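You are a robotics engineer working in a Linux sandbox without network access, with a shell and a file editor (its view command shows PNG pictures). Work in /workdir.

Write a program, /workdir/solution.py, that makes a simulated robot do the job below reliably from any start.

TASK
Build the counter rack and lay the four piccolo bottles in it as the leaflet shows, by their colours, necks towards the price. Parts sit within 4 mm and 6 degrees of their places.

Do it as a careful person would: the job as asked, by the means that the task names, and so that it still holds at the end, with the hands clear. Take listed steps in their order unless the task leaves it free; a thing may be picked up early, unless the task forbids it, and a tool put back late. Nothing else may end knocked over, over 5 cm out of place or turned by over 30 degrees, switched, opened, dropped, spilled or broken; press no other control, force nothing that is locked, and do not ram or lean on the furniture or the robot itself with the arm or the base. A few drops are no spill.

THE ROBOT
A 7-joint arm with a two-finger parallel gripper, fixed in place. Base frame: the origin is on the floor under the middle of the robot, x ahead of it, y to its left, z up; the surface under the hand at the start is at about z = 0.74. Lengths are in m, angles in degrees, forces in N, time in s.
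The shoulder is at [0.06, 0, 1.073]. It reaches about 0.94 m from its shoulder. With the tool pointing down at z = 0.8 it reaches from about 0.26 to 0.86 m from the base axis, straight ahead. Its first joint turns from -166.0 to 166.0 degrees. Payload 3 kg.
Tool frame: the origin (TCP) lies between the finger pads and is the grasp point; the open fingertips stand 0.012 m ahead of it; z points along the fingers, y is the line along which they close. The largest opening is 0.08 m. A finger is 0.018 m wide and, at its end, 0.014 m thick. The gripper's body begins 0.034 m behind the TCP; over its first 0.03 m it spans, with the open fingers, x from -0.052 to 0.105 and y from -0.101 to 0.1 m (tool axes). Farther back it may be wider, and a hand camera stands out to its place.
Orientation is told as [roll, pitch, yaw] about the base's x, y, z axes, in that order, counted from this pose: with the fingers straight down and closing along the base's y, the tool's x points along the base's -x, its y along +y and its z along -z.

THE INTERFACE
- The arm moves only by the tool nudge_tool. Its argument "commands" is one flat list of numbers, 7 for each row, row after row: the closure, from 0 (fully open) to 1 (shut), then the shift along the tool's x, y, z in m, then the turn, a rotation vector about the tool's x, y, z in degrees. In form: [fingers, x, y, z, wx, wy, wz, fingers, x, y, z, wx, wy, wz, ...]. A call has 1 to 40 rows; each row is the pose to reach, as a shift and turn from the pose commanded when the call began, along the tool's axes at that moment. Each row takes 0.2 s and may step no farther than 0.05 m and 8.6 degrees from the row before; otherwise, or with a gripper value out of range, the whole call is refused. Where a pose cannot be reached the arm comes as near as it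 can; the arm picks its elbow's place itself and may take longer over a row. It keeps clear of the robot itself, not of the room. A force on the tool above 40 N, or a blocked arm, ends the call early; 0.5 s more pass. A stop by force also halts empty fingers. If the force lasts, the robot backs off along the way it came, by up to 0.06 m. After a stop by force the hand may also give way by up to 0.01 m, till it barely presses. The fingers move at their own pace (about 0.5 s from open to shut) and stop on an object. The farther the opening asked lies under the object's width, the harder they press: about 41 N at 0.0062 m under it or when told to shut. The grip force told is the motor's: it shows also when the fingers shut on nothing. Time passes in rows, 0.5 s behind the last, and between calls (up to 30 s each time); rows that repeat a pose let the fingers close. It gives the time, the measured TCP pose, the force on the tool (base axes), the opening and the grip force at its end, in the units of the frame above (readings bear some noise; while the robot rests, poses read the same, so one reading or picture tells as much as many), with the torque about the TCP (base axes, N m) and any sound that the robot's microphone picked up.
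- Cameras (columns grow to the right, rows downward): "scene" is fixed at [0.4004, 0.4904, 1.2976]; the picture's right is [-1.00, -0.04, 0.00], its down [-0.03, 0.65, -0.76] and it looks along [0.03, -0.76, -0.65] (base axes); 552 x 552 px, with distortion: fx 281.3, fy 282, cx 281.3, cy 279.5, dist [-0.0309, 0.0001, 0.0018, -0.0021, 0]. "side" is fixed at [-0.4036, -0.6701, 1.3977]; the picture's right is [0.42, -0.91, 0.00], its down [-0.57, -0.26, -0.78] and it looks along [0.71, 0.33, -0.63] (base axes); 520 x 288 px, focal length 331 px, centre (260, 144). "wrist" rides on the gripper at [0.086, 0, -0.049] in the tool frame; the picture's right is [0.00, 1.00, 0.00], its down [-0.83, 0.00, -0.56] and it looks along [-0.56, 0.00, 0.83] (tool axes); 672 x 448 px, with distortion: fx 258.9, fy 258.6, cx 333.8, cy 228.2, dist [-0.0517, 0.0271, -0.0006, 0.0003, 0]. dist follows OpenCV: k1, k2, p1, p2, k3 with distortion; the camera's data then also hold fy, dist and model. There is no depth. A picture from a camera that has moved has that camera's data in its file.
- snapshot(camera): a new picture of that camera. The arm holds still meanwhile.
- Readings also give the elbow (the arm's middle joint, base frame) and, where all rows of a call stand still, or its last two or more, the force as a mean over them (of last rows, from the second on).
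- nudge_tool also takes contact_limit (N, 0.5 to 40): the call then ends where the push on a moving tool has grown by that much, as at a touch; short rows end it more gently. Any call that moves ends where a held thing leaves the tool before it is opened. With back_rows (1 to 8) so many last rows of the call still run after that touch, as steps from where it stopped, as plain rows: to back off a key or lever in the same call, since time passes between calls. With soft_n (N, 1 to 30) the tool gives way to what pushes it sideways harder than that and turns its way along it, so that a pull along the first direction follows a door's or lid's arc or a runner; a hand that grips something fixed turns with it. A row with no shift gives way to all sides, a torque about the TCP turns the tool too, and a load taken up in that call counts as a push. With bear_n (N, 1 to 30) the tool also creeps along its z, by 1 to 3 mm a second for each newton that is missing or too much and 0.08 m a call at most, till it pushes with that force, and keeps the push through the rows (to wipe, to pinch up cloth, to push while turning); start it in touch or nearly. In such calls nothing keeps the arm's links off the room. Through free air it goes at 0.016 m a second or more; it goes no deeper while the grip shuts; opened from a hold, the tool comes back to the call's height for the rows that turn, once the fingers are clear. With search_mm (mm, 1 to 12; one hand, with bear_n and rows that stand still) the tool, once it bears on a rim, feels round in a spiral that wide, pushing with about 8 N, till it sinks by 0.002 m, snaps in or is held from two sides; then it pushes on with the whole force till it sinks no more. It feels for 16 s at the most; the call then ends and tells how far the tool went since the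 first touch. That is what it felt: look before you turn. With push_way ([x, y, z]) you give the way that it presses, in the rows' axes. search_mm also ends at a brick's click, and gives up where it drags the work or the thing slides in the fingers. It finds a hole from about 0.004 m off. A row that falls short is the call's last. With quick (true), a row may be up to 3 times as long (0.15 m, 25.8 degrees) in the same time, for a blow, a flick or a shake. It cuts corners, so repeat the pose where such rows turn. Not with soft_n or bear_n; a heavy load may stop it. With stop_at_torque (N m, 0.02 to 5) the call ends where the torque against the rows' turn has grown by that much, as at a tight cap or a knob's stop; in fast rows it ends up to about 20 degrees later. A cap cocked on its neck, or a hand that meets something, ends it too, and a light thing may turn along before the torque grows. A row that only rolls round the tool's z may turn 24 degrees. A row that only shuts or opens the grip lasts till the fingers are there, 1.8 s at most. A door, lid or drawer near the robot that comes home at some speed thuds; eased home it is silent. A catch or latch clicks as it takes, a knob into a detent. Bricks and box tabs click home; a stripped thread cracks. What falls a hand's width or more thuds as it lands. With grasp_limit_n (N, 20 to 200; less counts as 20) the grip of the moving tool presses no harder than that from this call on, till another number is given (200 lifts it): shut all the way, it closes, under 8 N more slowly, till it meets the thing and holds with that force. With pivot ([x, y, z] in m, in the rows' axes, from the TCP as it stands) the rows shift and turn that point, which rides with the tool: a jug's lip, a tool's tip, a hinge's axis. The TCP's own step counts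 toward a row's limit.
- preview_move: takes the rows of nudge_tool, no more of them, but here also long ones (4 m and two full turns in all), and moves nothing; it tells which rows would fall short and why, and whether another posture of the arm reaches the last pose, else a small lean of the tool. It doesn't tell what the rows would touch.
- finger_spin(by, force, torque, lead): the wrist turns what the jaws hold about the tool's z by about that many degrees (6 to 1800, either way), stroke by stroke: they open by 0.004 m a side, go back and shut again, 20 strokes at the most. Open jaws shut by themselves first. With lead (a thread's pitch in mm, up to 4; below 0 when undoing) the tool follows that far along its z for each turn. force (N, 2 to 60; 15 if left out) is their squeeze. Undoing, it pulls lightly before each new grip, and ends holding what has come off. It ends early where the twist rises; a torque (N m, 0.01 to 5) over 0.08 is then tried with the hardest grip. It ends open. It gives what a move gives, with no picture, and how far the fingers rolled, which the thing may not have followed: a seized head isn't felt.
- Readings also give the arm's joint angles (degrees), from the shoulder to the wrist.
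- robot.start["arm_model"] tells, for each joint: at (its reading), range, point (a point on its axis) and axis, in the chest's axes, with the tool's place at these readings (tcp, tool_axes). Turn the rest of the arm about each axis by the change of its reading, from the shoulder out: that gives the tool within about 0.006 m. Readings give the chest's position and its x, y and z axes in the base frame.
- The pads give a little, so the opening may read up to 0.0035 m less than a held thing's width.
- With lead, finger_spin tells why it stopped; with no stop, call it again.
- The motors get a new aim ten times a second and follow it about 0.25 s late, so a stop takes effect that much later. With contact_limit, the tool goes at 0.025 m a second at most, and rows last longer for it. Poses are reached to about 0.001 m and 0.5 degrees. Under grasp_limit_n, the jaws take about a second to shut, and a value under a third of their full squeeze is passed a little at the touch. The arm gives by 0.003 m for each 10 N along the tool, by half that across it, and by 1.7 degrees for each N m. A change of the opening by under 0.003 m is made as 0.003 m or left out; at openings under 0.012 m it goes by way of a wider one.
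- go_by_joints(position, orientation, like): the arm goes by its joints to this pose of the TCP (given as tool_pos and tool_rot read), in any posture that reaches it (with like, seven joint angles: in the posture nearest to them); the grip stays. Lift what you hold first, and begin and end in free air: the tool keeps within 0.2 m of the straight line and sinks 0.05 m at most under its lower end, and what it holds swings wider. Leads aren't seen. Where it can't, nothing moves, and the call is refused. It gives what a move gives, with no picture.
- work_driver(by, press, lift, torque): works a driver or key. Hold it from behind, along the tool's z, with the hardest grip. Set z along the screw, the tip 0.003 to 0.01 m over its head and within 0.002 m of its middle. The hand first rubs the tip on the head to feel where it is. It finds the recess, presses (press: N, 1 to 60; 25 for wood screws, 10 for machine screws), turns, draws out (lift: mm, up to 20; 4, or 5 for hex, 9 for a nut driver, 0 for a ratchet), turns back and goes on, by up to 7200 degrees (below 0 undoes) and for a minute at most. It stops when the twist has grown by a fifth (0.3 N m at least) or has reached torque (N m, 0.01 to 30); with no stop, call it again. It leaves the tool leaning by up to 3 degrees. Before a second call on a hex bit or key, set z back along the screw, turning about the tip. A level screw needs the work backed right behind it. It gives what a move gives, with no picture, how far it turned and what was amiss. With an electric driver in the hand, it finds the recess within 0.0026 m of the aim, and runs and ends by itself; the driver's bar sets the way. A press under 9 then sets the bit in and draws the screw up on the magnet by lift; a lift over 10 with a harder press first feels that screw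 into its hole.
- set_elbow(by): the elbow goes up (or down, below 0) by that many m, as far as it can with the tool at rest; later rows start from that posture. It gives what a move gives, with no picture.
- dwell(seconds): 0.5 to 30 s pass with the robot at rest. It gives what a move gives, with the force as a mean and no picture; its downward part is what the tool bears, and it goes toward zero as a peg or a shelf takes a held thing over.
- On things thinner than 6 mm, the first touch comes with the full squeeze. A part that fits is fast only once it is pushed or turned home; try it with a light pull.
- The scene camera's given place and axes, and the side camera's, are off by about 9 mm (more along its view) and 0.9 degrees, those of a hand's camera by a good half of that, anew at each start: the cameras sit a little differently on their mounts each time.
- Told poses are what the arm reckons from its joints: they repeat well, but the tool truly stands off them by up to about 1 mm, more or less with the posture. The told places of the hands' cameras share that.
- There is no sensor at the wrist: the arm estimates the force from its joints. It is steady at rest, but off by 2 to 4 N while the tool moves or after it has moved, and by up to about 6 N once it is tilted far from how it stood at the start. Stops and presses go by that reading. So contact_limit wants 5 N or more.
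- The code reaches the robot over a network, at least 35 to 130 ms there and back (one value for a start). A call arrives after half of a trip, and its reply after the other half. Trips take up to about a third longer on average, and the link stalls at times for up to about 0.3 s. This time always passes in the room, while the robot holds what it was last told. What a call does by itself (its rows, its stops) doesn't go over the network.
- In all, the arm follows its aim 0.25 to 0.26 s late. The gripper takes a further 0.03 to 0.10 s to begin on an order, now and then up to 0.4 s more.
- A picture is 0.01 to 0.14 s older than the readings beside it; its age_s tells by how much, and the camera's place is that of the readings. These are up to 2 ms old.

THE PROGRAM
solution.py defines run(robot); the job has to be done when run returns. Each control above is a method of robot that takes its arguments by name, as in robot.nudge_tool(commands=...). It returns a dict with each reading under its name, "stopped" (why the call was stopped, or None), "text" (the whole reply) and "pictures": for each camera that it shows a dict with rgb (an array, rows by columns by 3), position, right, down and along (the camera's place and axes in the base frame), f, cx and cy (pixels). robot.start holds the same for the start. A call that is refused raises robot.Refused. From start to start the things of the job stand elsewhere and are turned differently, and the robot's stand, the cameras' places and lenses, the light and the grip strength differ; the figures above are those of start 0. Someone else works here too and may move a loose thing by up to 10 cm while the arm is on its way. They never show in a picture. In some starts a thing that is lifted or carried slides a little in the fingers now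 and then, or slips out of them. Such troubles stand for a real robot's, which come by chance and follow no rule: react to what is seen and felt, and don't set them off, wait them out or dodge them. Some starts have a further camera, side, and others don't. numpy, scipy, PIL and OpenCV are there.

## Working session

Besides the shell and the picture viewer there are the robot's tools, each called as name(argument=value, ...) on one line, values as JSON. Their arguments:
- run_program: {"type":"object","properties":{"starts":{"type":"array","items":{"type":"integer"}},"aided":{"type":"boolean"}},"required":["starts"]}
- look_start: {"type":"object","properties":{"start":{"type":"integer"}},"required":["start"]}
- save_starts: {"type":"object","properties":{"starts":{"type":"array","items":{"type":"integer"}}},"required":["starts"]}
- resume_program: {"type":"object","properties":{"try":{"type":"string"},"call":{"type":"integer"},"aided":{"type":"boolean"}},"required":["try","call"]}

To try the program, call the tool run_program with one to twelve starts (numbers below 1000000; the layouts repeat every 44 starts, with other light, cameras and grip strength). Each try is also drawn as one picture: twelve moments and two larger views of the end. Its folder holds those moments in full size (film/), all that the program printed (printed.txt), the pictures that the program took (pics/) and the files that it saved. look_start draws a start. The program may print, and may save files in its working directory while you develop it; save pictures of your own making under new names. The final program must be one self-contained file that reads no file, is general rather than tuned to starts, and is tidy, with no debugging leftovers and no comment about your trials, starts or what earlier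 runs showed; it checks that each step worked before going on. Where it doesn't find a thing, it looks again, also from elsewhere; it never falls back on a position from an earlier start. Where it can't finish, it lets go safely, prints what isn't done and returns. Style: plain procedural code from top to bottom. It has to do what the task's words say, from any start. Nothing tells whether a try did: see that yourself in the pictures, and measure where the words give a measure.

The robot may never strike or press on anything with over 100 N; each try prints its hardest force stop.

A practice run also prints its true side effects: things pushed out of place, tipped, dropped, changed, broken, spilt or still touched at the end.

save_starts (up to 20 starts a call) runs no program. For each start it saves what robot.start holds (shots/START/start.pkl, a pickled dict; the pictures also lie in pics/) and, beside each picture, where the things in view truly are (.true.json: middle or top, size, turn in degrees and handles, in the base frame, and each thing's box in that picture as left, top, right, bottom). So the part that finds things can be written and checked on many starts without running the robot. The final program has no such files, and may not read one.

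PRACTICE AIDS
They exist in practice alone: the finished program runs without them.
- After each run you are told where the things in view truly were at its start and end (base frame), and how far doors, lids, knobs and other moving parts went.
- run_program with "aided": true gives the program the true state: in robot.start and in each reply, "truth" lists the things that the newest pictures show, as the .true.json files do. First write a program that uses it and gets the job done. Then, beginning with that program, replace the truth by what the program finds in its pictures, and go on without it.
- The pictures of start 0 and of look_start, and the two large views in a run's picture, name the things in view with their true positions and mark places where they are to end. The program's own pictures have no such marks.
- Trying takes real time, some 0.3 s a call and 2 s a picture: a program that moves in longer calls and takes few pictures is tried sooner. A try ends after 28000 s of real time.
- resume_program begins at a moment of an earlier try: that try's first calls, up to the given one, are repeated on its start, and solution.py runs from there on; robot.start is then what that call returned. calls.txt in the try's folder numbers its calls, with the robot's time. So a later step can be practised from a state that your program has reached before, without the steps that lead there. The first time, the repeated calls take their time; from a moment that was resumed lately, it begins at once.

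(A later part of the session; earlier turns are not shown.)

```bash
cd /workdir && cat src/e_plan.py src/f_work.py tmp/devhook.py build.sh
```

```text
# ---------------------------------------------------------------- choosing a grasp

WIDTH = {"bottle": 0.052, "post": 0.02, "rail": 0.018}
OPENINGS = {"bottle": (0.061,), "post": (0.036, 0.028), "rail": (0.036, 0.027)}


def squared(part):
    """A part's pose; a round one is turned about its axis till its x is level."""
    if family(part.kind) == "rail":
        return part.pose
    axis, pose = part.pose[:3, 2], part.pose.copy()
    across = unit(np.cross(UP if abs(axis[2]) < 0.98 else level(azimuth(pose[:3, 3])), axis))
    pose[:3, :2] = np.c_[across, np.cross(axis, across)]
    return pose


def grips(kind):
    """The ways to hold a part, as (cost, pose of the hand in the part's frame)."""
    if family(kind) == "rail":
        height = 0.017 if kind == "low rail" else 0.023
        return [(abs(along) * 40, tool_pose((along, 0, height), side, lean))
                for along in (0, -0.01, 0.01, -0.066, 0.066) for side in (0, 180) for lean in (0, -15, 15)]
    if kind == "post":
        ways = [(0.017 * np.sign(lean) * np.sign(-side), spin, side, lean) for spin in range(0, 360, 15)
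                for side in (-90, 90) for lean in (-90, -80, -70, -55, -45, -40, -32, -24, 24, 32, 40, 45, 55, 70, 80, 90)]
    else:
        ways = [(along, spin, side, lean) for along in (-0.02, -0.035, -0.008) for spin in (0, -8, 8, -16, 16)
                for side in (-90, 90) for lean in (0, -8, 8)]
    return [(0 if kind == "post" else abs(along + 0.02) * 100,
             make_pose(UP * along, yaw=spin) @ make_pose(roll=90) @ make_pose(yaw=side) @ make_pose(pitch=lean))
            for along, spin, side, lean in ways]


def likenesses(kind):
    """The turns that leave a part as it is, as (cost, turn); a bottle's label is best kept up."""
    if family(kind) == "rail":
        return [(0, make_pose(yaw=turn)) for turn in (0, 180)]
    if kind == "post":
        return [(0, make_pose(roll=flip, yaw=spin)) for flip in (0, 180) for spin in range(0, 360, 15)]
    return [(abs(spin) / 4, make_pose(yaw=spin)) for spin in (0, -8, 8, -16, 16)]


def effort(hand, opening, points, floor):
    """How awkward a pose of the hand is for the arm and among the points; infinite where it cannot be taken."""
    place, lean = hand[:3, 3], angle_between(hand[:3, 2], -UP)
    outwards = -hand[:3, 2] @ level(azimuth(place))
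    if lean > 70 or outwards > 0.45 or stretch(hand) > 0.713 or apply(hand, hand_corners(opening))[:, 2].min() < floor:
        return np.inf
    room = clearance(hand, opening, points)
    twist = wrap(tool_angles(hand)[2] - azimuth(place) - 47) + 47
    cost = lean / 10 + abs(twist - 10) / 90 + max(abs(twist - 47) - 155, 0) / 10 + max(stretch(hand) - 0.695, 0) * 150
    return cost + max(0.008 - room, 0) * 400 if room > -0.001 else np.inf


def points_near(place, but=None):
    points = points_of([thing for thing in [state.rack] + state.loose if thing is not but])
    return points[np.linalg.norm(points - place, axis=1) < 0.22][::3]


def seatings(number, in_hand, points):
    """The ways to seat a held part, cheapest first, as (cost, the part's pose in the plinth's frame)."""
    kind, slot = STEPS[number]
    options = []
    for cost, turn in likenesses(kind):
        hand = state.rack.pose @ slot @ turn @ np.linalg.inv(in_hand)
        options.append((cost + effort(hand, OPENINGS[family(kind)][0], points, TABLE + 0.03), slot @ turn))
    return sorted((option for option in options if option[0] < np.inf), key=lambda option: option[0])


def grasps(part):
    """The ways to take a part where it lies, cheapest first, as (cost, pose of the hand, opening)."""
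    pose, points = squared(part), points_near(part.pose[:3, 3], part)
    floor = points_of([part])[:, 2].min() + 0.002
    options = []
    for cost, grip in grips(part.kind):
        hand = pose @ grip
        rise = max(floor + 0.0005 - apply(hand, hand_corners(0.03))[:, 2].min(), 0)
        if hand[2, 2] < -0.5 and rise < 0.008:
            hand = shifted(hand, UP * rise)
            cost += 3 * sum(np.allclose(hand, other, atol=0.02) for other in state.failed)
            options += [(cost + rank + effort(hand, opening, points, floor), hand, opening)
                        for rank, opening in enumerate(OPENINGS[family(part.kind)])]
    return sorted((option for option in options if option[0] < np.inf), key=lambda option: option[0])


def plans(parts, numbers):
    """The ways to bring one of the parts to one of the places, cheapest first."""
    found = []
    for rank, number in enumerate(numbers):
        seated = SimpleNamespace(kind=STEPS[number][0], pose=state.rack.pose @ STEPS[number][1])
        for part in parts:
            if any(overlaps(seated, other, 0.02) for other in state.loose if other is not part):
                continue
            points, known = points_near(seated.pose[:3, 3], part), {}
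            for cost, hand, opening in grasps(part)[:80]:
                in_hand = np.linalg.inv(hand) @ squared(part)
                key = tuple(np.round(in_hand[:3, 2:], 2).flat)
                if key not in known:
                    known[key] = seatings(number, in_hand, points)
                if known[key]:
                    cost += known[key][0][0] + 2 * rank + 10 * np.linalg.norm(part.pose[:3, 3] - seated.pose[:3, 3])
                    found.append(SimpleNamespace(cost=cost, part=part, number=number, in_hand=in_hand, opening=opening))
    return sorted(found, key=lambda plan: plan.cost)


# ---------------------------------------------------------------- taking and seating parts

def backed(hand, distance):
    return hand @ make_pose(-UP * distance)


def holding():
    if state.held and state.reading["grip_width"] < 0.005:
        state.held = None
    return state.held is not None


def measure_hold(view):
    """Updates where the held part sits in the hand, and tells whether the picture bears that out."""
    kind, pose = state.held.kind, view.hand @ state.held.pose
    doubt = (0.003, 0.0015, 0.003, 0.7, 2.5, 0.7)
    sagged = [shifted(pose, -UP * sag) for sag in np.arange(0, 0.035 if kind == "post" else 0.01, 0.006)]
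    found = best_fit(view, kind, sagged, doubt, axes=view.hand)
    if merit(found) < -0.2:
        swung = [stepped(view.hand, (along, 0, sag, 0, turn, 0)) @ state.held.pose
                 for along in (0, -0.012, 0.012) for sag in (0, 0.012) for turn in (0, -10, 10, -20, 20, -32, 32)]
        found = max(found, best_fit(view, kind, swung, doubt, axes=view.hand), key=merit)
    if merit(found) > -0.28:
        state.held.pose = np.linalg.inv(view.hand) @ found.pose
    return merit(found) > -0.28


def approach(plan):
    """Brings the hand before a part, following it by eye; returns the grasp, or None if the part is not there."""
    part = plan.part
    for _ in range(4):
        before = backed(squared(part) @ np.linalg.inv(plan.in_hand), 0.075)
        if not (move if is_at(before, 0.03, 15) else travel)(before):
            state.failed.append(backed(before, -0.075))
            return None
        view = look()
        found = locate(view, part)
        twin = {"low rail": "tall rail", "tall rail": "low rail"}.get(part.kind)
        if merit(found) < -0.12 or twin and fit(view, twin, found.pose, FINE, screens_for(part)).support > found.support:
            state.refuted.append(part)
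            return None
        settled = agrees(part.kind, part.pose, found.pose, 0.008, 4)
        part.pose = found.pose
        if settled:
            return squared(part) @ np.linalg.inv(plan.in_hand)
    return None


def pick(plan):
    """Takes a part and lifts it clear; tells whether it is in the hand."""
    part, grasp = plan.part, approach(plan)
    if grasp is None:
        return False
    set_fingers(plan.opening)
    move(backed(grasp, 0.04), exact=True)
    move(grasp, stride=0.005, contact_limit=12)
    there = is_at(grasp, 0.004, 2)
    if there:
        found = best_fit(look(), part.kind, [part.pose], FINE, screens_for(part))
        there = merit(found) > -0.28 and agrees(part.kind, part.pose, found.pose, 0.006, 6)
    if not there or abs(set_fingers(0) - WIDTH[family(part.kind)]) > 0.004:
        state.failed.append(grasp)
        let_go(plan.opening)
        return False
    state.loose.remove(part)
    state.held = SimpleNamespace(kind=part.kind, pose=np.linalg.inv(state.hand) @ squared(part), home=squared(part))
    move(shifted(state.hand, UP * 0.035), stride=0.01)
    if holding():
        measure_hold(look())
    return holding()


def let_go(opening):
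    set_fingers(opening)
    state.held = None
    move(backed(state.hand, 0.075), stride=0.02)
    set_fingers(OPEN)


def line_up(number):
    """Brings the held part just over its place; returns the pose of the hand that will seat it, or None."""
    points = points_near((state.rack.pose @ STEPS[number][1])[:3, 3])
    rack, options, gap = state.rack.pose, seatings(number, state.held.pose, points), 0.045
    for _ in range(10):
        if not options:
            return None
        above = shifted(rack @ options[0][1] @ np.linalg.inv(state.held.pose), UP * gap)
        arrived = (move if is_at(above, 0.04, 15) else travel)(above, exact=True)
        if not holding():
            return None
        if not arrived:
            options = options[1:] + options[:1]
            continue
        view = look()
        measure_hold(view)
        rack = locate_rack(view)
        if rack is None:
            if not find_rack_again() or not holding():
                return None
            rack, gap = state.rack.pose, 0.045
            options = seatings(number, state.held.pose, points_near((rack @ STEPS[number][1])[:3, 3]))
            continue
        seat = rack @ options[0][1] @ np.linalg.inv(state.held.pose)
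        if gap < 0.04 and is_at(shifted(seat, UP * gap), 0.003, 1.5):
            move(shifted(seat, UP * 0.017), exact=True)
            return seat
        gap = 0.022
    return None


def lower_into(seat):
    """Lowers the held part, feeling for the holes if it catches; tells whether it went all the way down."""
    move(shifted(seat, -UP * 0.002), stride=0.003, contact_limit=10)
    if holding() and state.hand[2, 3] - seat[2, 3] > 0.004 and family(state.held.kind) != "bottle":
        way = [float(value) for value in -state.hand[2, :3]]
        note(state.robot.nudge_tool(commands=rows_for([state.hand] * 10), bear_n=12, search_mm=3, push_way=way))
    return state.hand[2, 3] - seat[2, 3] < 0.004


def put_back():
    """Sets the held part down where it was taken from, or else on the spot."""
    home = state.held.home @ np.linalg.inv(state.held.pose)
    opening = OPENINGS[family(state.held.kind)][0]
    if travel(shifted(home, UP * 0.03), exact=True) and holding():
        lower_into(home)
    let_go(opening)


def place(number):
    """Seats the held part and looks whether it sits as it should; tells whether it is known where it is now."""
    kind, slot = STEPS[number]
    for _ in range(4):
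        seat = line_up(number)
        if seat is None or lower_into(seat) or not holding():
            break
        move(shifted(state.hand, UP * 0.03), stride=0.01)
        seat = None
    if seat is None or not holding():
        if holding():
            put_back()
        return False
    let_go(OPENINGS[family(kind)][0])
    view = look()
    part = SimpleNamespace(kind=kind, pose=state.rack.pose @ slot)
    found = locate(view, part)
    if merit(found) < -0.15:
        return False
    state.loose.append(found)
    rack = locate_rack(view)
    if rack is not None and agrees(kind, found.pose, rack @ slot, 0.003, 4):
        state.loose.pop()
        state.placed[number] = kind, np.linalg.inv(rack) @ found.pose
        update_rack_model()
    return rack is not None


def next_steps():
    """The places that may be filled now: the first open one, or any open socket, the farthest first."""
    numbers = [number for number in range(len(STEPS)) if number not in state.placed]
    if STEPS[numbers[0]][0] != "post":
        return numbers[:1]
    return sorted((number for number in numbers if STEPS[number][0] == "post"),
                  key=lambda number: -np.hypot(*(state.rack.pose @ STEPS[number][1])[:2, 3]))


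def run(robot):
    state.robot, state.opening, state.mount = robot, OPEN, np.zeros(6)
    state.rack, state.held, state.placed, state.loose, state.refuted, state.failed = None, None, {}, [], [], []
    note(robot.start)
    state.lens = np.linalg.inv(state.hand) @ told_pose(robot.start["pictures"]["wrist"])
    update_rack_model()
    move(shifted(state.hand, UP * max(1.08 - state.hand[2, 3], 0)))

    bearings = sorted((45, 0, -45), key=lambda bearing: abs(bearing - azimuth(state.hand[:3, 3]))) + [-22, 22, 70, -70]
    if not any(find_rack(bearings) and calibrate_on_rack() for _ in range(3)):
        print("Not done: the plinth was not found.")
        return
    survey()

    for _ in range(30):
        if len(state.placed) == len(STEPS):
            break
        numbers = next_steps()
        parts = [part for part in state.loose if part.kind == STEPS[numbers[0]][0]]
        options = plans(parts, numbers)
        if not options:
            survey()
        elif not (pick(options[0]) and place(options[0].number)):
            set_fingers(OPEN)
            survey(state.hand[:3, 3])

    move(shifted(state.hand, UP * max(1.05 - state.hand[2, 3], 0)))
    for number, (kind, _) in enumerate(STEPS):
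        if number not in state.placed:
            print(f"Not done: step {number + 1}, a {kind}.")


import pickle as _pickle, time as _time
_log=open('log.txt','w',buffering=1); _dev=SimpleNamespace(n=0,truth=None,calls=0,depth=0)
np.set_printoptions(suppress=True,linewidth=250,precision=2)
def log(*a): print(' '*_dev.depth,*a,file=_log)
def _ps(p): return f"({' '.join(f'{x*1000:.1f}' for x in p[:3,3])} | {' '.join(f'{x:.1f}' for x in Rotation.from_matrix(p[:3,:3]).as_euler('xyz',degrees=True))})"
def _s(x):
    if isinstance(x,np.ndarray): return _ps(x) if x.shape==(4,4) else str(x)
    if isinstance(x,SimpleNamespace):
        if hasattr(x,'light'): return 'view'
        if hasattr(x,'part'): return f'plan {x.cost:.1f} #{x.number} o{x.opening} {_s(x.part)} inhand{_ps(x.in_hand)}'
        return f"{x.kind}{_ps(x.pose)}"+(f' m{merit(x):+.2f}/{x.extent:.0f}' if hasattr(x,'support') else '')
    if isinstance(x,(list,tuple)): return '['+', '.join(_s(y) for y in x[:3])+(f' ..{len(x)}]' if len(x)>3 else ']')
    return str(x)
class _Spy:
    def __init__(s,r): s.r=r; s.start=r.start; s.Refused=r.Refused
    def __getattr__(s,name):
        def call(**kw):
            _dev.calls+=1
            r=getattr(s.r,name)(**kw)
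            if r.get('truth'): _dev.truth=r['truth']
            if name=='snapshot':
                _dev.n+=1
                d={'pictures':r['pictures'],'truth':r.get('truth'),'lens':state.lens,'mount':state.mount,'last':{k:v for k,v in state.reading.items() if k not in('pictures','arm_model')},
                   'state':{k:getattr(state,k,None) for k in('rack','held','placed','loose','refuted','failed')}}
                _pickle.dump(d,open(f'{_dev.n:03d}.pkl','wb')); log(f'[{_dev.calls}] pic',_dev.n)
            elif name=='preview_move': log(f'[{_dev.calls}] preview',r['text'])
            else:
                extra=[l for l in r['text'].split('\n') if l.split(':')[0] not in r and not l.startswith('stops so')]
                log(f'[{_dev.calls}] t',r['t'],len(kw.get('commands',[]))//7,{k:v for k,v in kw.items() if k!='commands'} or '',r['tool_pos'],r['tool_rot'],'F',r['wrist_force'],'w',r['grip_width'],'q',[round(q) for q in r['joint angles']],('STOP '+r['stopped']) if r['stopped'] else '',extra or '')
            return r
        return call
def _trace(name,enter=True,after=None):
    f=globals().get(name)
    if f is None: return
    def g(*a,**k):
        if enter: log('>',name,*[_s(x) for x in a])
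        _dev.depth+=1; t=_time.process_time()
        try: r=f(*a,**k)
        finally: _dev.depth-=1
        log('<',name,_s(r),f'cpu{_time.process_time()-t:.1f}' if enter else '',after(a,r) if after else '')
        return r
    globals()[name]=g
def _hold(a,r): return _ps(state.held.pose)
for _n in ('find_rack','pick','place','put_back','lower_into','stand_up','inspect_rack'): _trace(_n)
_trace('calibrate_on_rack',after=lambda a,r:(state.mount*[1e3,1e3,1e3,1,1,1],_ps(state.rack.pose)))
_trace('survey',after=lambda a,r:''.join('\n      '+_s(x) for x in state.loose))
for _n in ('best_fit','plans','line_up'): _trace(_n,False)
_trace('measure_hold',False,_hold)
_run=run
def run(robot):
    try: _run(_Spy(robot))
    finally:
        for n,(k,p) in sorted(state.placed.items()): log('placed',n,k,_ps(p))
        print('placed',len(state.placed),'pics',_dev.n,'cpu',round(_time.process_time()))
#!/bin/bash
# build.sh [dev files...]: with no arguments builds the clean solution.py
cd /workdir; cat src/[a-y]_*.py "$@" > solution.py; python -m pyflakes solution.py 2>/dev/null; python -c "import ast;ast.parse(open('solution.py').read())"; wc -l solution.py
```

```bash
cd /workdir && sed -i 's/    state.loose.remove(part)/    state.loose = [other for other in state.loose if other is not part]/' src/f_work.py && ./build.sh tmp/devhook.py && cut -c1-260 runs/010_start47/log.txt
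```

```text
1054 solution.py
 [1] t 1.2 3  [0.5226, -0.0762, 1.08] [0.0, 0.0, 0.0] F [-0.9, 0.7, -0.7] w 0.08 q [10, -15, -18, 132, -5, 62, -5]  
 > find_rack [0, -45, 45 ..7]
  [2] t 2.6 4  [0.6032, -0.0012, 1.084] [0.0, 19.9, -0.1] F [-0.1, 1.4, -0.1] w 0.08 q [14, 12, -15, 99, 2, 89, -2]  
  [3] pic 1
  [4] t 8.1 13  [0.4256, -0.4276, 1.0843] [0.1, 20.0, -44.8] F [0.7, 0.8, 0.4] w 0.08 q [-17, 18, -37, 94, 7, 91, -11]  
  [5] pic 2
  [6] t 13.2 12  [0.5013, -0.0008, 1.0833] [-0.3, 0.2, -0.1] F [-0.7, 0.6, 0.2] w 0.08 q [13, -19, -12, 137, -5, 62, 4]  
  [7] t 16.2 12  [0.4276, 0.425, 1.0855] [0.1, 19.8, 44.9] F [0.6, 1.0, -1.1] w 0.08 q [37, 15, 14, 95, -2, 91, 6]  
  [8] pic 3
 < find_rack True cpu6.0 
 > calibrate_on_rack
  [9] t 20.2 6  [0.4626, 0.5448, 0.9694] [-0.1, 18.0, 43.4] F [1.4, -0.5, -1.3] w 0.08 q [45, 41, 12, 71, -4, 86, 12]  
  [10] pic 4
  [11] t 22.8 8  [0.6129, 0.3561, 0.9741] [0.2, 12.1, 43.5] F [0.9, 0.4, -0.6] w 0.08 q [28, 32, 6, 86, -5, 75, -7]  
  [12] pic 5
  [13] t 25.7 11  [0.5102, 0.4278, 0.9748] [0.2, 5.1, -26.4] F [0.4, -0.7, -1.1] w 0.08 q [40, 19, 2, 107, 5, 55, 66]  
  [14] pic 6
  [15] t 30.9 22  [0.4747, 0.4485, 0.9703] [0.2, 17.6, 124.7] F [0.2, -0.3, -1.0] w 0.08 q [34, 21, 20, 106, -27, 63, -58]  
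  [16] t 32.6 5  [0.4683, 0.4517, 0.9685] [0.0, 20.4, 153.2] F [-0.9, -0.3, -0.5] w 0.08 q [32, 17, 22, 114, -35, 51, -78]  
  [17] pic 7
  < best_fit rack(513.0 429.7 744.4 | 0.5 -0.1 -146.9) m+0.17/790  
  < best_fit rack(512.3 431.1 742.6 | -0.4 0.0 -147.0) m+0.21/794  
  < best_fit rack(516.9 433.8 743.0 | 0.2 -0.3 -147.0) m+0.19/732  
  < best_fit rack(517.3 424.2 744.1 | -0.2 0.3 -147.0) m+0.19/767  
  < best_fit rack(513.0 429.6 744.1 | -0.5 0.3 33.0) m-0.02/779  
  < best_fit rack(512.3 431.1 742.5 | 0.4 -0.0 33.0) m-0.00/800  
  < best_fit rack(516.9 433.7 742.5 | -0.1 0.3 33.0) m+0.01/706  
  < best_fit rack(517.4 424.2 743.6 | 0.2 -0.3 33.0) m-0.02/771  
 < calibrate_on_rack True cpu1.4 (array([-5.8 ,  0.43,  4.44, -0.1 ,  0.33, -0.11]), '(517.5 428.8 740.3 | -0.0 -0.0 -146.7)')
 > survey
  [18] t 35.5 4  [0.4681, 0.452, 1.0842] [0.0, 20.4, 153.2] F [-0.9, -0.1, -1.4] w 0.08 q [30, 9, 24, 108, -27, 63, -87]  
  [19] t 38.7 13  [0.2462, 0.5939, 1.0846] [0.2, 19.8, 68.0] F [1.0, 0.0, -1.2] w 0.08 q [54, 29, 25, 76, -8, 97, 10]  
  [20] pic 8
  [21] t 47.2 17  [0.6281, 0.1265, 1.085] [-0.1, 19.8, 11.4] F [1.1, 0.5, 0.1] w 0.08 q [17, 19, -5, 89, 2, 92, 0]  
  [22] pic 9
 < survey None cpu5.9 
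      pink bottle(203.4 544.0 773.4 | 89.4 -0.0 39.5) m+0.21/95
      green bottle(261.1 591.3 772.8 | 89.4 0.2 39.2) m+0.20/90
      pink bottle(318.8 638.6 772.4 | 89.7 0.0 39.4) m+0.18/87
      green bottle(375.5 685.1 773.7 | 89.8 0.1 39.6) m+0.16/84
      post(749.3 296.1 800.2 | 0.5 -0.5 -0.0) m+0.16/45
      post(708.4 339.8 799.9 | 0.5 -0.3 -0.0) m+0.15/48
      post(789.4 252.0 801.0 | 0.2 -0.5 -0.0) m+0.14/45
      post(830.3 208.6 800.7 | 0.2 -0.8 -0.0) m+0.14/44
      tall rail(639.2 151.9 747.6 | 0.3 0.3 133.1) m+0.07/197
      low rail(705.1 213.8 747.8 | 0.4 -0.0 133.2) m+0.05/176
 < plans [plan 7.8 #0 o0.061 green bottle(375.5 685.1 773.7 | 89.8 0.1 39.6) m+0.16/84 inhand(20.0 0.0 0.0 | -90.0 0.0 -90.0), plan 8.3 #0 o0.061 green bottle(261.1 591.3 772.8 | 89.4 0.2 39.2) m+0.20/90 inhand(20.0 0.0 0.0 | -90.0 0.0 -90.0), plan 9.0 #0 o0.0
 > pick plan 7.8 #0 o0.061 green bottle(375.5 685.1 773.7 | 89.8 0.1 39.6) m+0.16/84 inhand(20.0 0.0 0.0 | -90.0 0.0 -90.0)
  [23] t 53.4 18  [0.3607, 0.7009, 0.9163] [0.5, 0.0, 129.7] F [0.0, 0.5, -1.8] w 0.08 q [51, 52, 25, 65, -21, 67, -54]  
  [24] t 54.6 3  [0.3632, 0.7003, 0.8495] [-0.2, 0.2, 129.6] F [-1.1, 0.6, -0.3] w 0.08 q [52, 57, 23, 67, -23, 60, -53]  
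  [25] pic 10
  < best_fit green bottle(374.9 686.2 775.0 | 89.6 0.2 39.3) m+0.32/154  
  [26] t 56.3 3  [0.3632, 0.7002, 0.8494] [-0.2, 0.2, 129.6] F [-1.2, 0.3, -0.5] w 0.061 q [52, 57, 23, 67, -23, 60, -53]  
  [27] t 57.3 2  [0.362, 0.702, 0.8146] [0.1, 0.4, 129.1] F [-0.1, 0.1, -0.8] w 0.061 q [53, 61, 22, 65, -23, 59, -52]  
  [28] t 58.4 2  [0.362, 0.7019, 0.8145] [0.1, 0.4, 129.6] F [-0.1, -0.1, -0.9] w 0.061 q [53, 61, 22, 65, -23, 59, -53]  
  [29] t 59.4 2  [0.362, 0.702, 0.8154] [-0.1, 0.2, 129.3] F [-0.6, -0.2, 0.0] w 0.061 q [53, 61, 22, 65, -23, 58, -52]  
  [30] t 62.0 10 {'contact_limit': 12} [0.3624, 0.7021, 0.7747] [-0.1, 0.2, 129.3] F [-0.3, 0.2, 0.2] w 0.061 q [54, 65, 21, 63, -24, 56, -52]  
  [31] pic 11
  < best_fit green bottle(374.7 686.1 775.4 | 89.8 0.2 39.4) m-0.07/121  
  [32] t 63.6 3  [0.3621, 0.7014, 0.7745] [0.0, 0.5, 129.4] F [-2.1, 0.5, -0.2] w 0.0515 q [54, 65, 21, 63, -24, 56, -52]  
```

run_program(starts=[44,47,51], aided=true)

```text
start 44: the program ran to its end; ended at 480 s after 373 calls; force stops 0; side effects: none; picture: runs/011_start44/film.png
truly, at the start (base frame, m): rack plinth middle [0.346, -0.327, 0.767], turned 111.0 degrees; rack post middle [0.233, -0.574, 0.798], turned -138.0 degrees; rack post middle [0.189, -0.615, 0.798], turned -138.0 degrees; rack post middle [0.145, -0.655, 0.798], turned -138.0 degrees; rack post middle [0.1, -0.696, 0.798], turned -138.0 degrees; low cradle rail middle [0.106, -0.568, 0.762], turned -138.0 degrees; tall cradle rail middle [0.045, -0.502, 0.768], turned -138.0 degrees; piccolo bottle middle [0.574, -0.054, 0.775], turned -45.0 degrees; piccolo bottle middle [0.522, -0.001, 0.775], turned -45.0 degrees; piccolo bottle middle [0.627, -0.106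, 0.775], turned -45.0 degrees; piccolo bottle middle [0.679, -0.159, 0.775], turned -45.0 degrees; leaflet middle [0.487, -0.63, 0.873], turned -125.0 degrees; parts board middle [0.099, -0.561, 0.754], turned -138.0 degrees; parts board middle [0.598, -0.08, 0.747], turned -135.0 degrees
truly, at the end (base frame, m): rack plinth middle [0.346, -0.327, 0.767], turned 111.0 degrees; rack post middle [0.435, -0.4, 0.807], turned -104.0 degrees; rack post middle [0.329, -0.44, 0.807], turned -112.0 degrees; rack post middle [0.364, -0.213, 0.807], turned -80.0 degrees; rack post middle [0.257, -0.253, 0.807], turned -105.0 degrees; low cradle rail middle [0.293, -0.346, 0.849], turned -69.0 degrees; tall cradle rail middle [0.4, -0.306, 0.855], turned -69.0 degrees; piccolo bottle middle [0.359, -0.365, 0.796], turned 111.0 degrees; piccolo bottle middle [0.331, -0.29, 0.796], turned 111.0 degrees; piccolo bottle middle [0.357, -0.365, 0.876], turned 111.0 degrees; piccolo bottle middle [0.33, -0.289, 0.876], turned 111.0 degrees; leaflet middle [0.487, -0.63, 0.873], turned -125.0 degrees
placed 10 pics 79 cpu 32

start 47: the program ran to its end; ended at 458 s after 328 calls; force stops 0; side effects: none; picture: runs/011_start47/film.png
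truly, at the start (base frame, m): rack plinth middle [0.518, 0.428, 0.767], turned -147.0 degrees; rack post middle [0.709, 0.34, 0.798], turned -47.0 degrees; rack post middle [0.75, 0.296, 0.798], turned -47.0 degrees; rack post middle [0.791, 0.252, 0.798], turned -47.0 degrees; rack post middle [0.833, 0.209, 0.798], turned -47.0 degrees; low cradle rail middle [0.705, 0.213, 0.762], turned -47.0 degrees; tall cradle rail middle [0.64, 0.151, 0.768], turned -47.0 degrees; piccolo bottle middle [0.261, 0.591, 0.775], turned 39.0 degrees; piccolo bottle middle [0.203, 0.544, 0.775], turned 39.0 degrees; piccolo bottle middle [0.318, 0.638, 0.775], turned 39.0 degrees; piccolo bottle middle [0.375, 0.684, 0.775], turned 39.0 degrees; parts board middle [0.698, 0.206, 0.754], turned -47.0 degrees
truly, at the end (base frame, m): rack plinth middle [0.518, 0.428, 0.767], turned -147.0 degrees; rack post middle [0.57, 0.53, 0.807], turned 5.0 degrees; rack post middle [0.633, 0.435, 0.807], turned -7.0 degrees; rack post middle [0.403, 0.42, 0.807], turned -2.0 degrees; rack post middle [0.465, 0.325, 0.807], turned -29.0 degrees; low cradle rail middle [0.549, 0.38, 0.849], turned 33.0 degrees; tall cradle rail middle [0.487, 0.475, 0.855], turned 33.0 degrees; piccolo bottle middle [0.486, 0.404, 0.876], turned -147.0 degrees; piccolo bottle middle [0.552, 0.448, 0.876], turned -147.0 degrees; piccolo bottle middle [0.486, 0.404, 0.796], turned -147.0 degrees; piccolo bottle middle [0.552, 0.448, 0.796], turned -147.0 degrees; leaflet middle [0.659, 0.665, 0.873], turned -47.0 degrees; parts board middle [0.698, 0.206, 0.754], turned -47.0 degrees; parts board middle [0.29, 0.613, 0.747], turned -51.0 degrees
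placed 10 pics 69 cpu 32

start 51: the program ran to its end; ended at 393 s after 301 calls; force stops 0; side effects: none; picture: runs/011_start51/film.png
truly, at the start (base frame, m): rack plinth middle [0.517, 0.099, 0.767], turned 144.0 degrees; rack post middle [0.635, -0.147, 0.798], turned -100.0 degrees; rack post middle [0.625, -0.207, 0.798], turned -100.0 degrees; rack post middle [0.615, -0.266, 0.798], turned -100.0 degrees; rack post middle [0.605, -0.325, 0.798], turned -100.0 degrees; low cradle rail middle [0.531, -0.221, 0.762], turned -100.0 degrees; tall cradle rail middle [0.443, -0.206, 0.768], turned -100.0 degrees; piccolo bottle middle [0.502, 0.479, 0.775], turned 4.0 degrees; piccolo bottle middle [0.428, 0.474, 0.775], turned 4.0 degrees; piccolo bottle middle [0.576, 0.484, 0.775], turned 4.0 degrees; piccolo bottle middle [0.65, 0.489, 0.775], turned 4.0 degrees; parts board middle [0.538, 0.479, 0.747], turned -86.0 degrees
truly, at the end (base frame, m): rack plinth middle [0.517, 0.1, 0.767], turned 144.0 degrees; rack post middle [0.631, 0.087, 0.807], turned -91.0 degrees; rack post middle [0.565, -0.005, 0.807], turned -70.0 degrees; rack post middle [0.469, 0.204, 0.807], turned -49.0 degrees; rack post middle [0.403, 0.112, 0.807], turned -88.0 degrees; low cradle rail middle [0.484, 0.054, 0.849], turned -36.0 degrees; tall cradle rail middle [0.551, 0.146, 0.855], turned -36.0 degrees; piccolo bottle middle [0.482, 0.119, 0.876], turned 144.0 degrees; piccolo bottle middle [0.547, 0.072, 0.876], turned 144.0 degrees; piccolo bottle middle [0.482, 0.119, 0.796], turned 144.0 degrees; piccolo bottle middle [0.547, 0.072, 0.796], turned 144.0 degrees; leaflet middle [0.842, 0.144, 0.873], turned -89.0 degrees; parts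 board middle [0.52, -0.22, 0.754], turned -100.0 degrees
placed 10 pics 67 cpu 29
```

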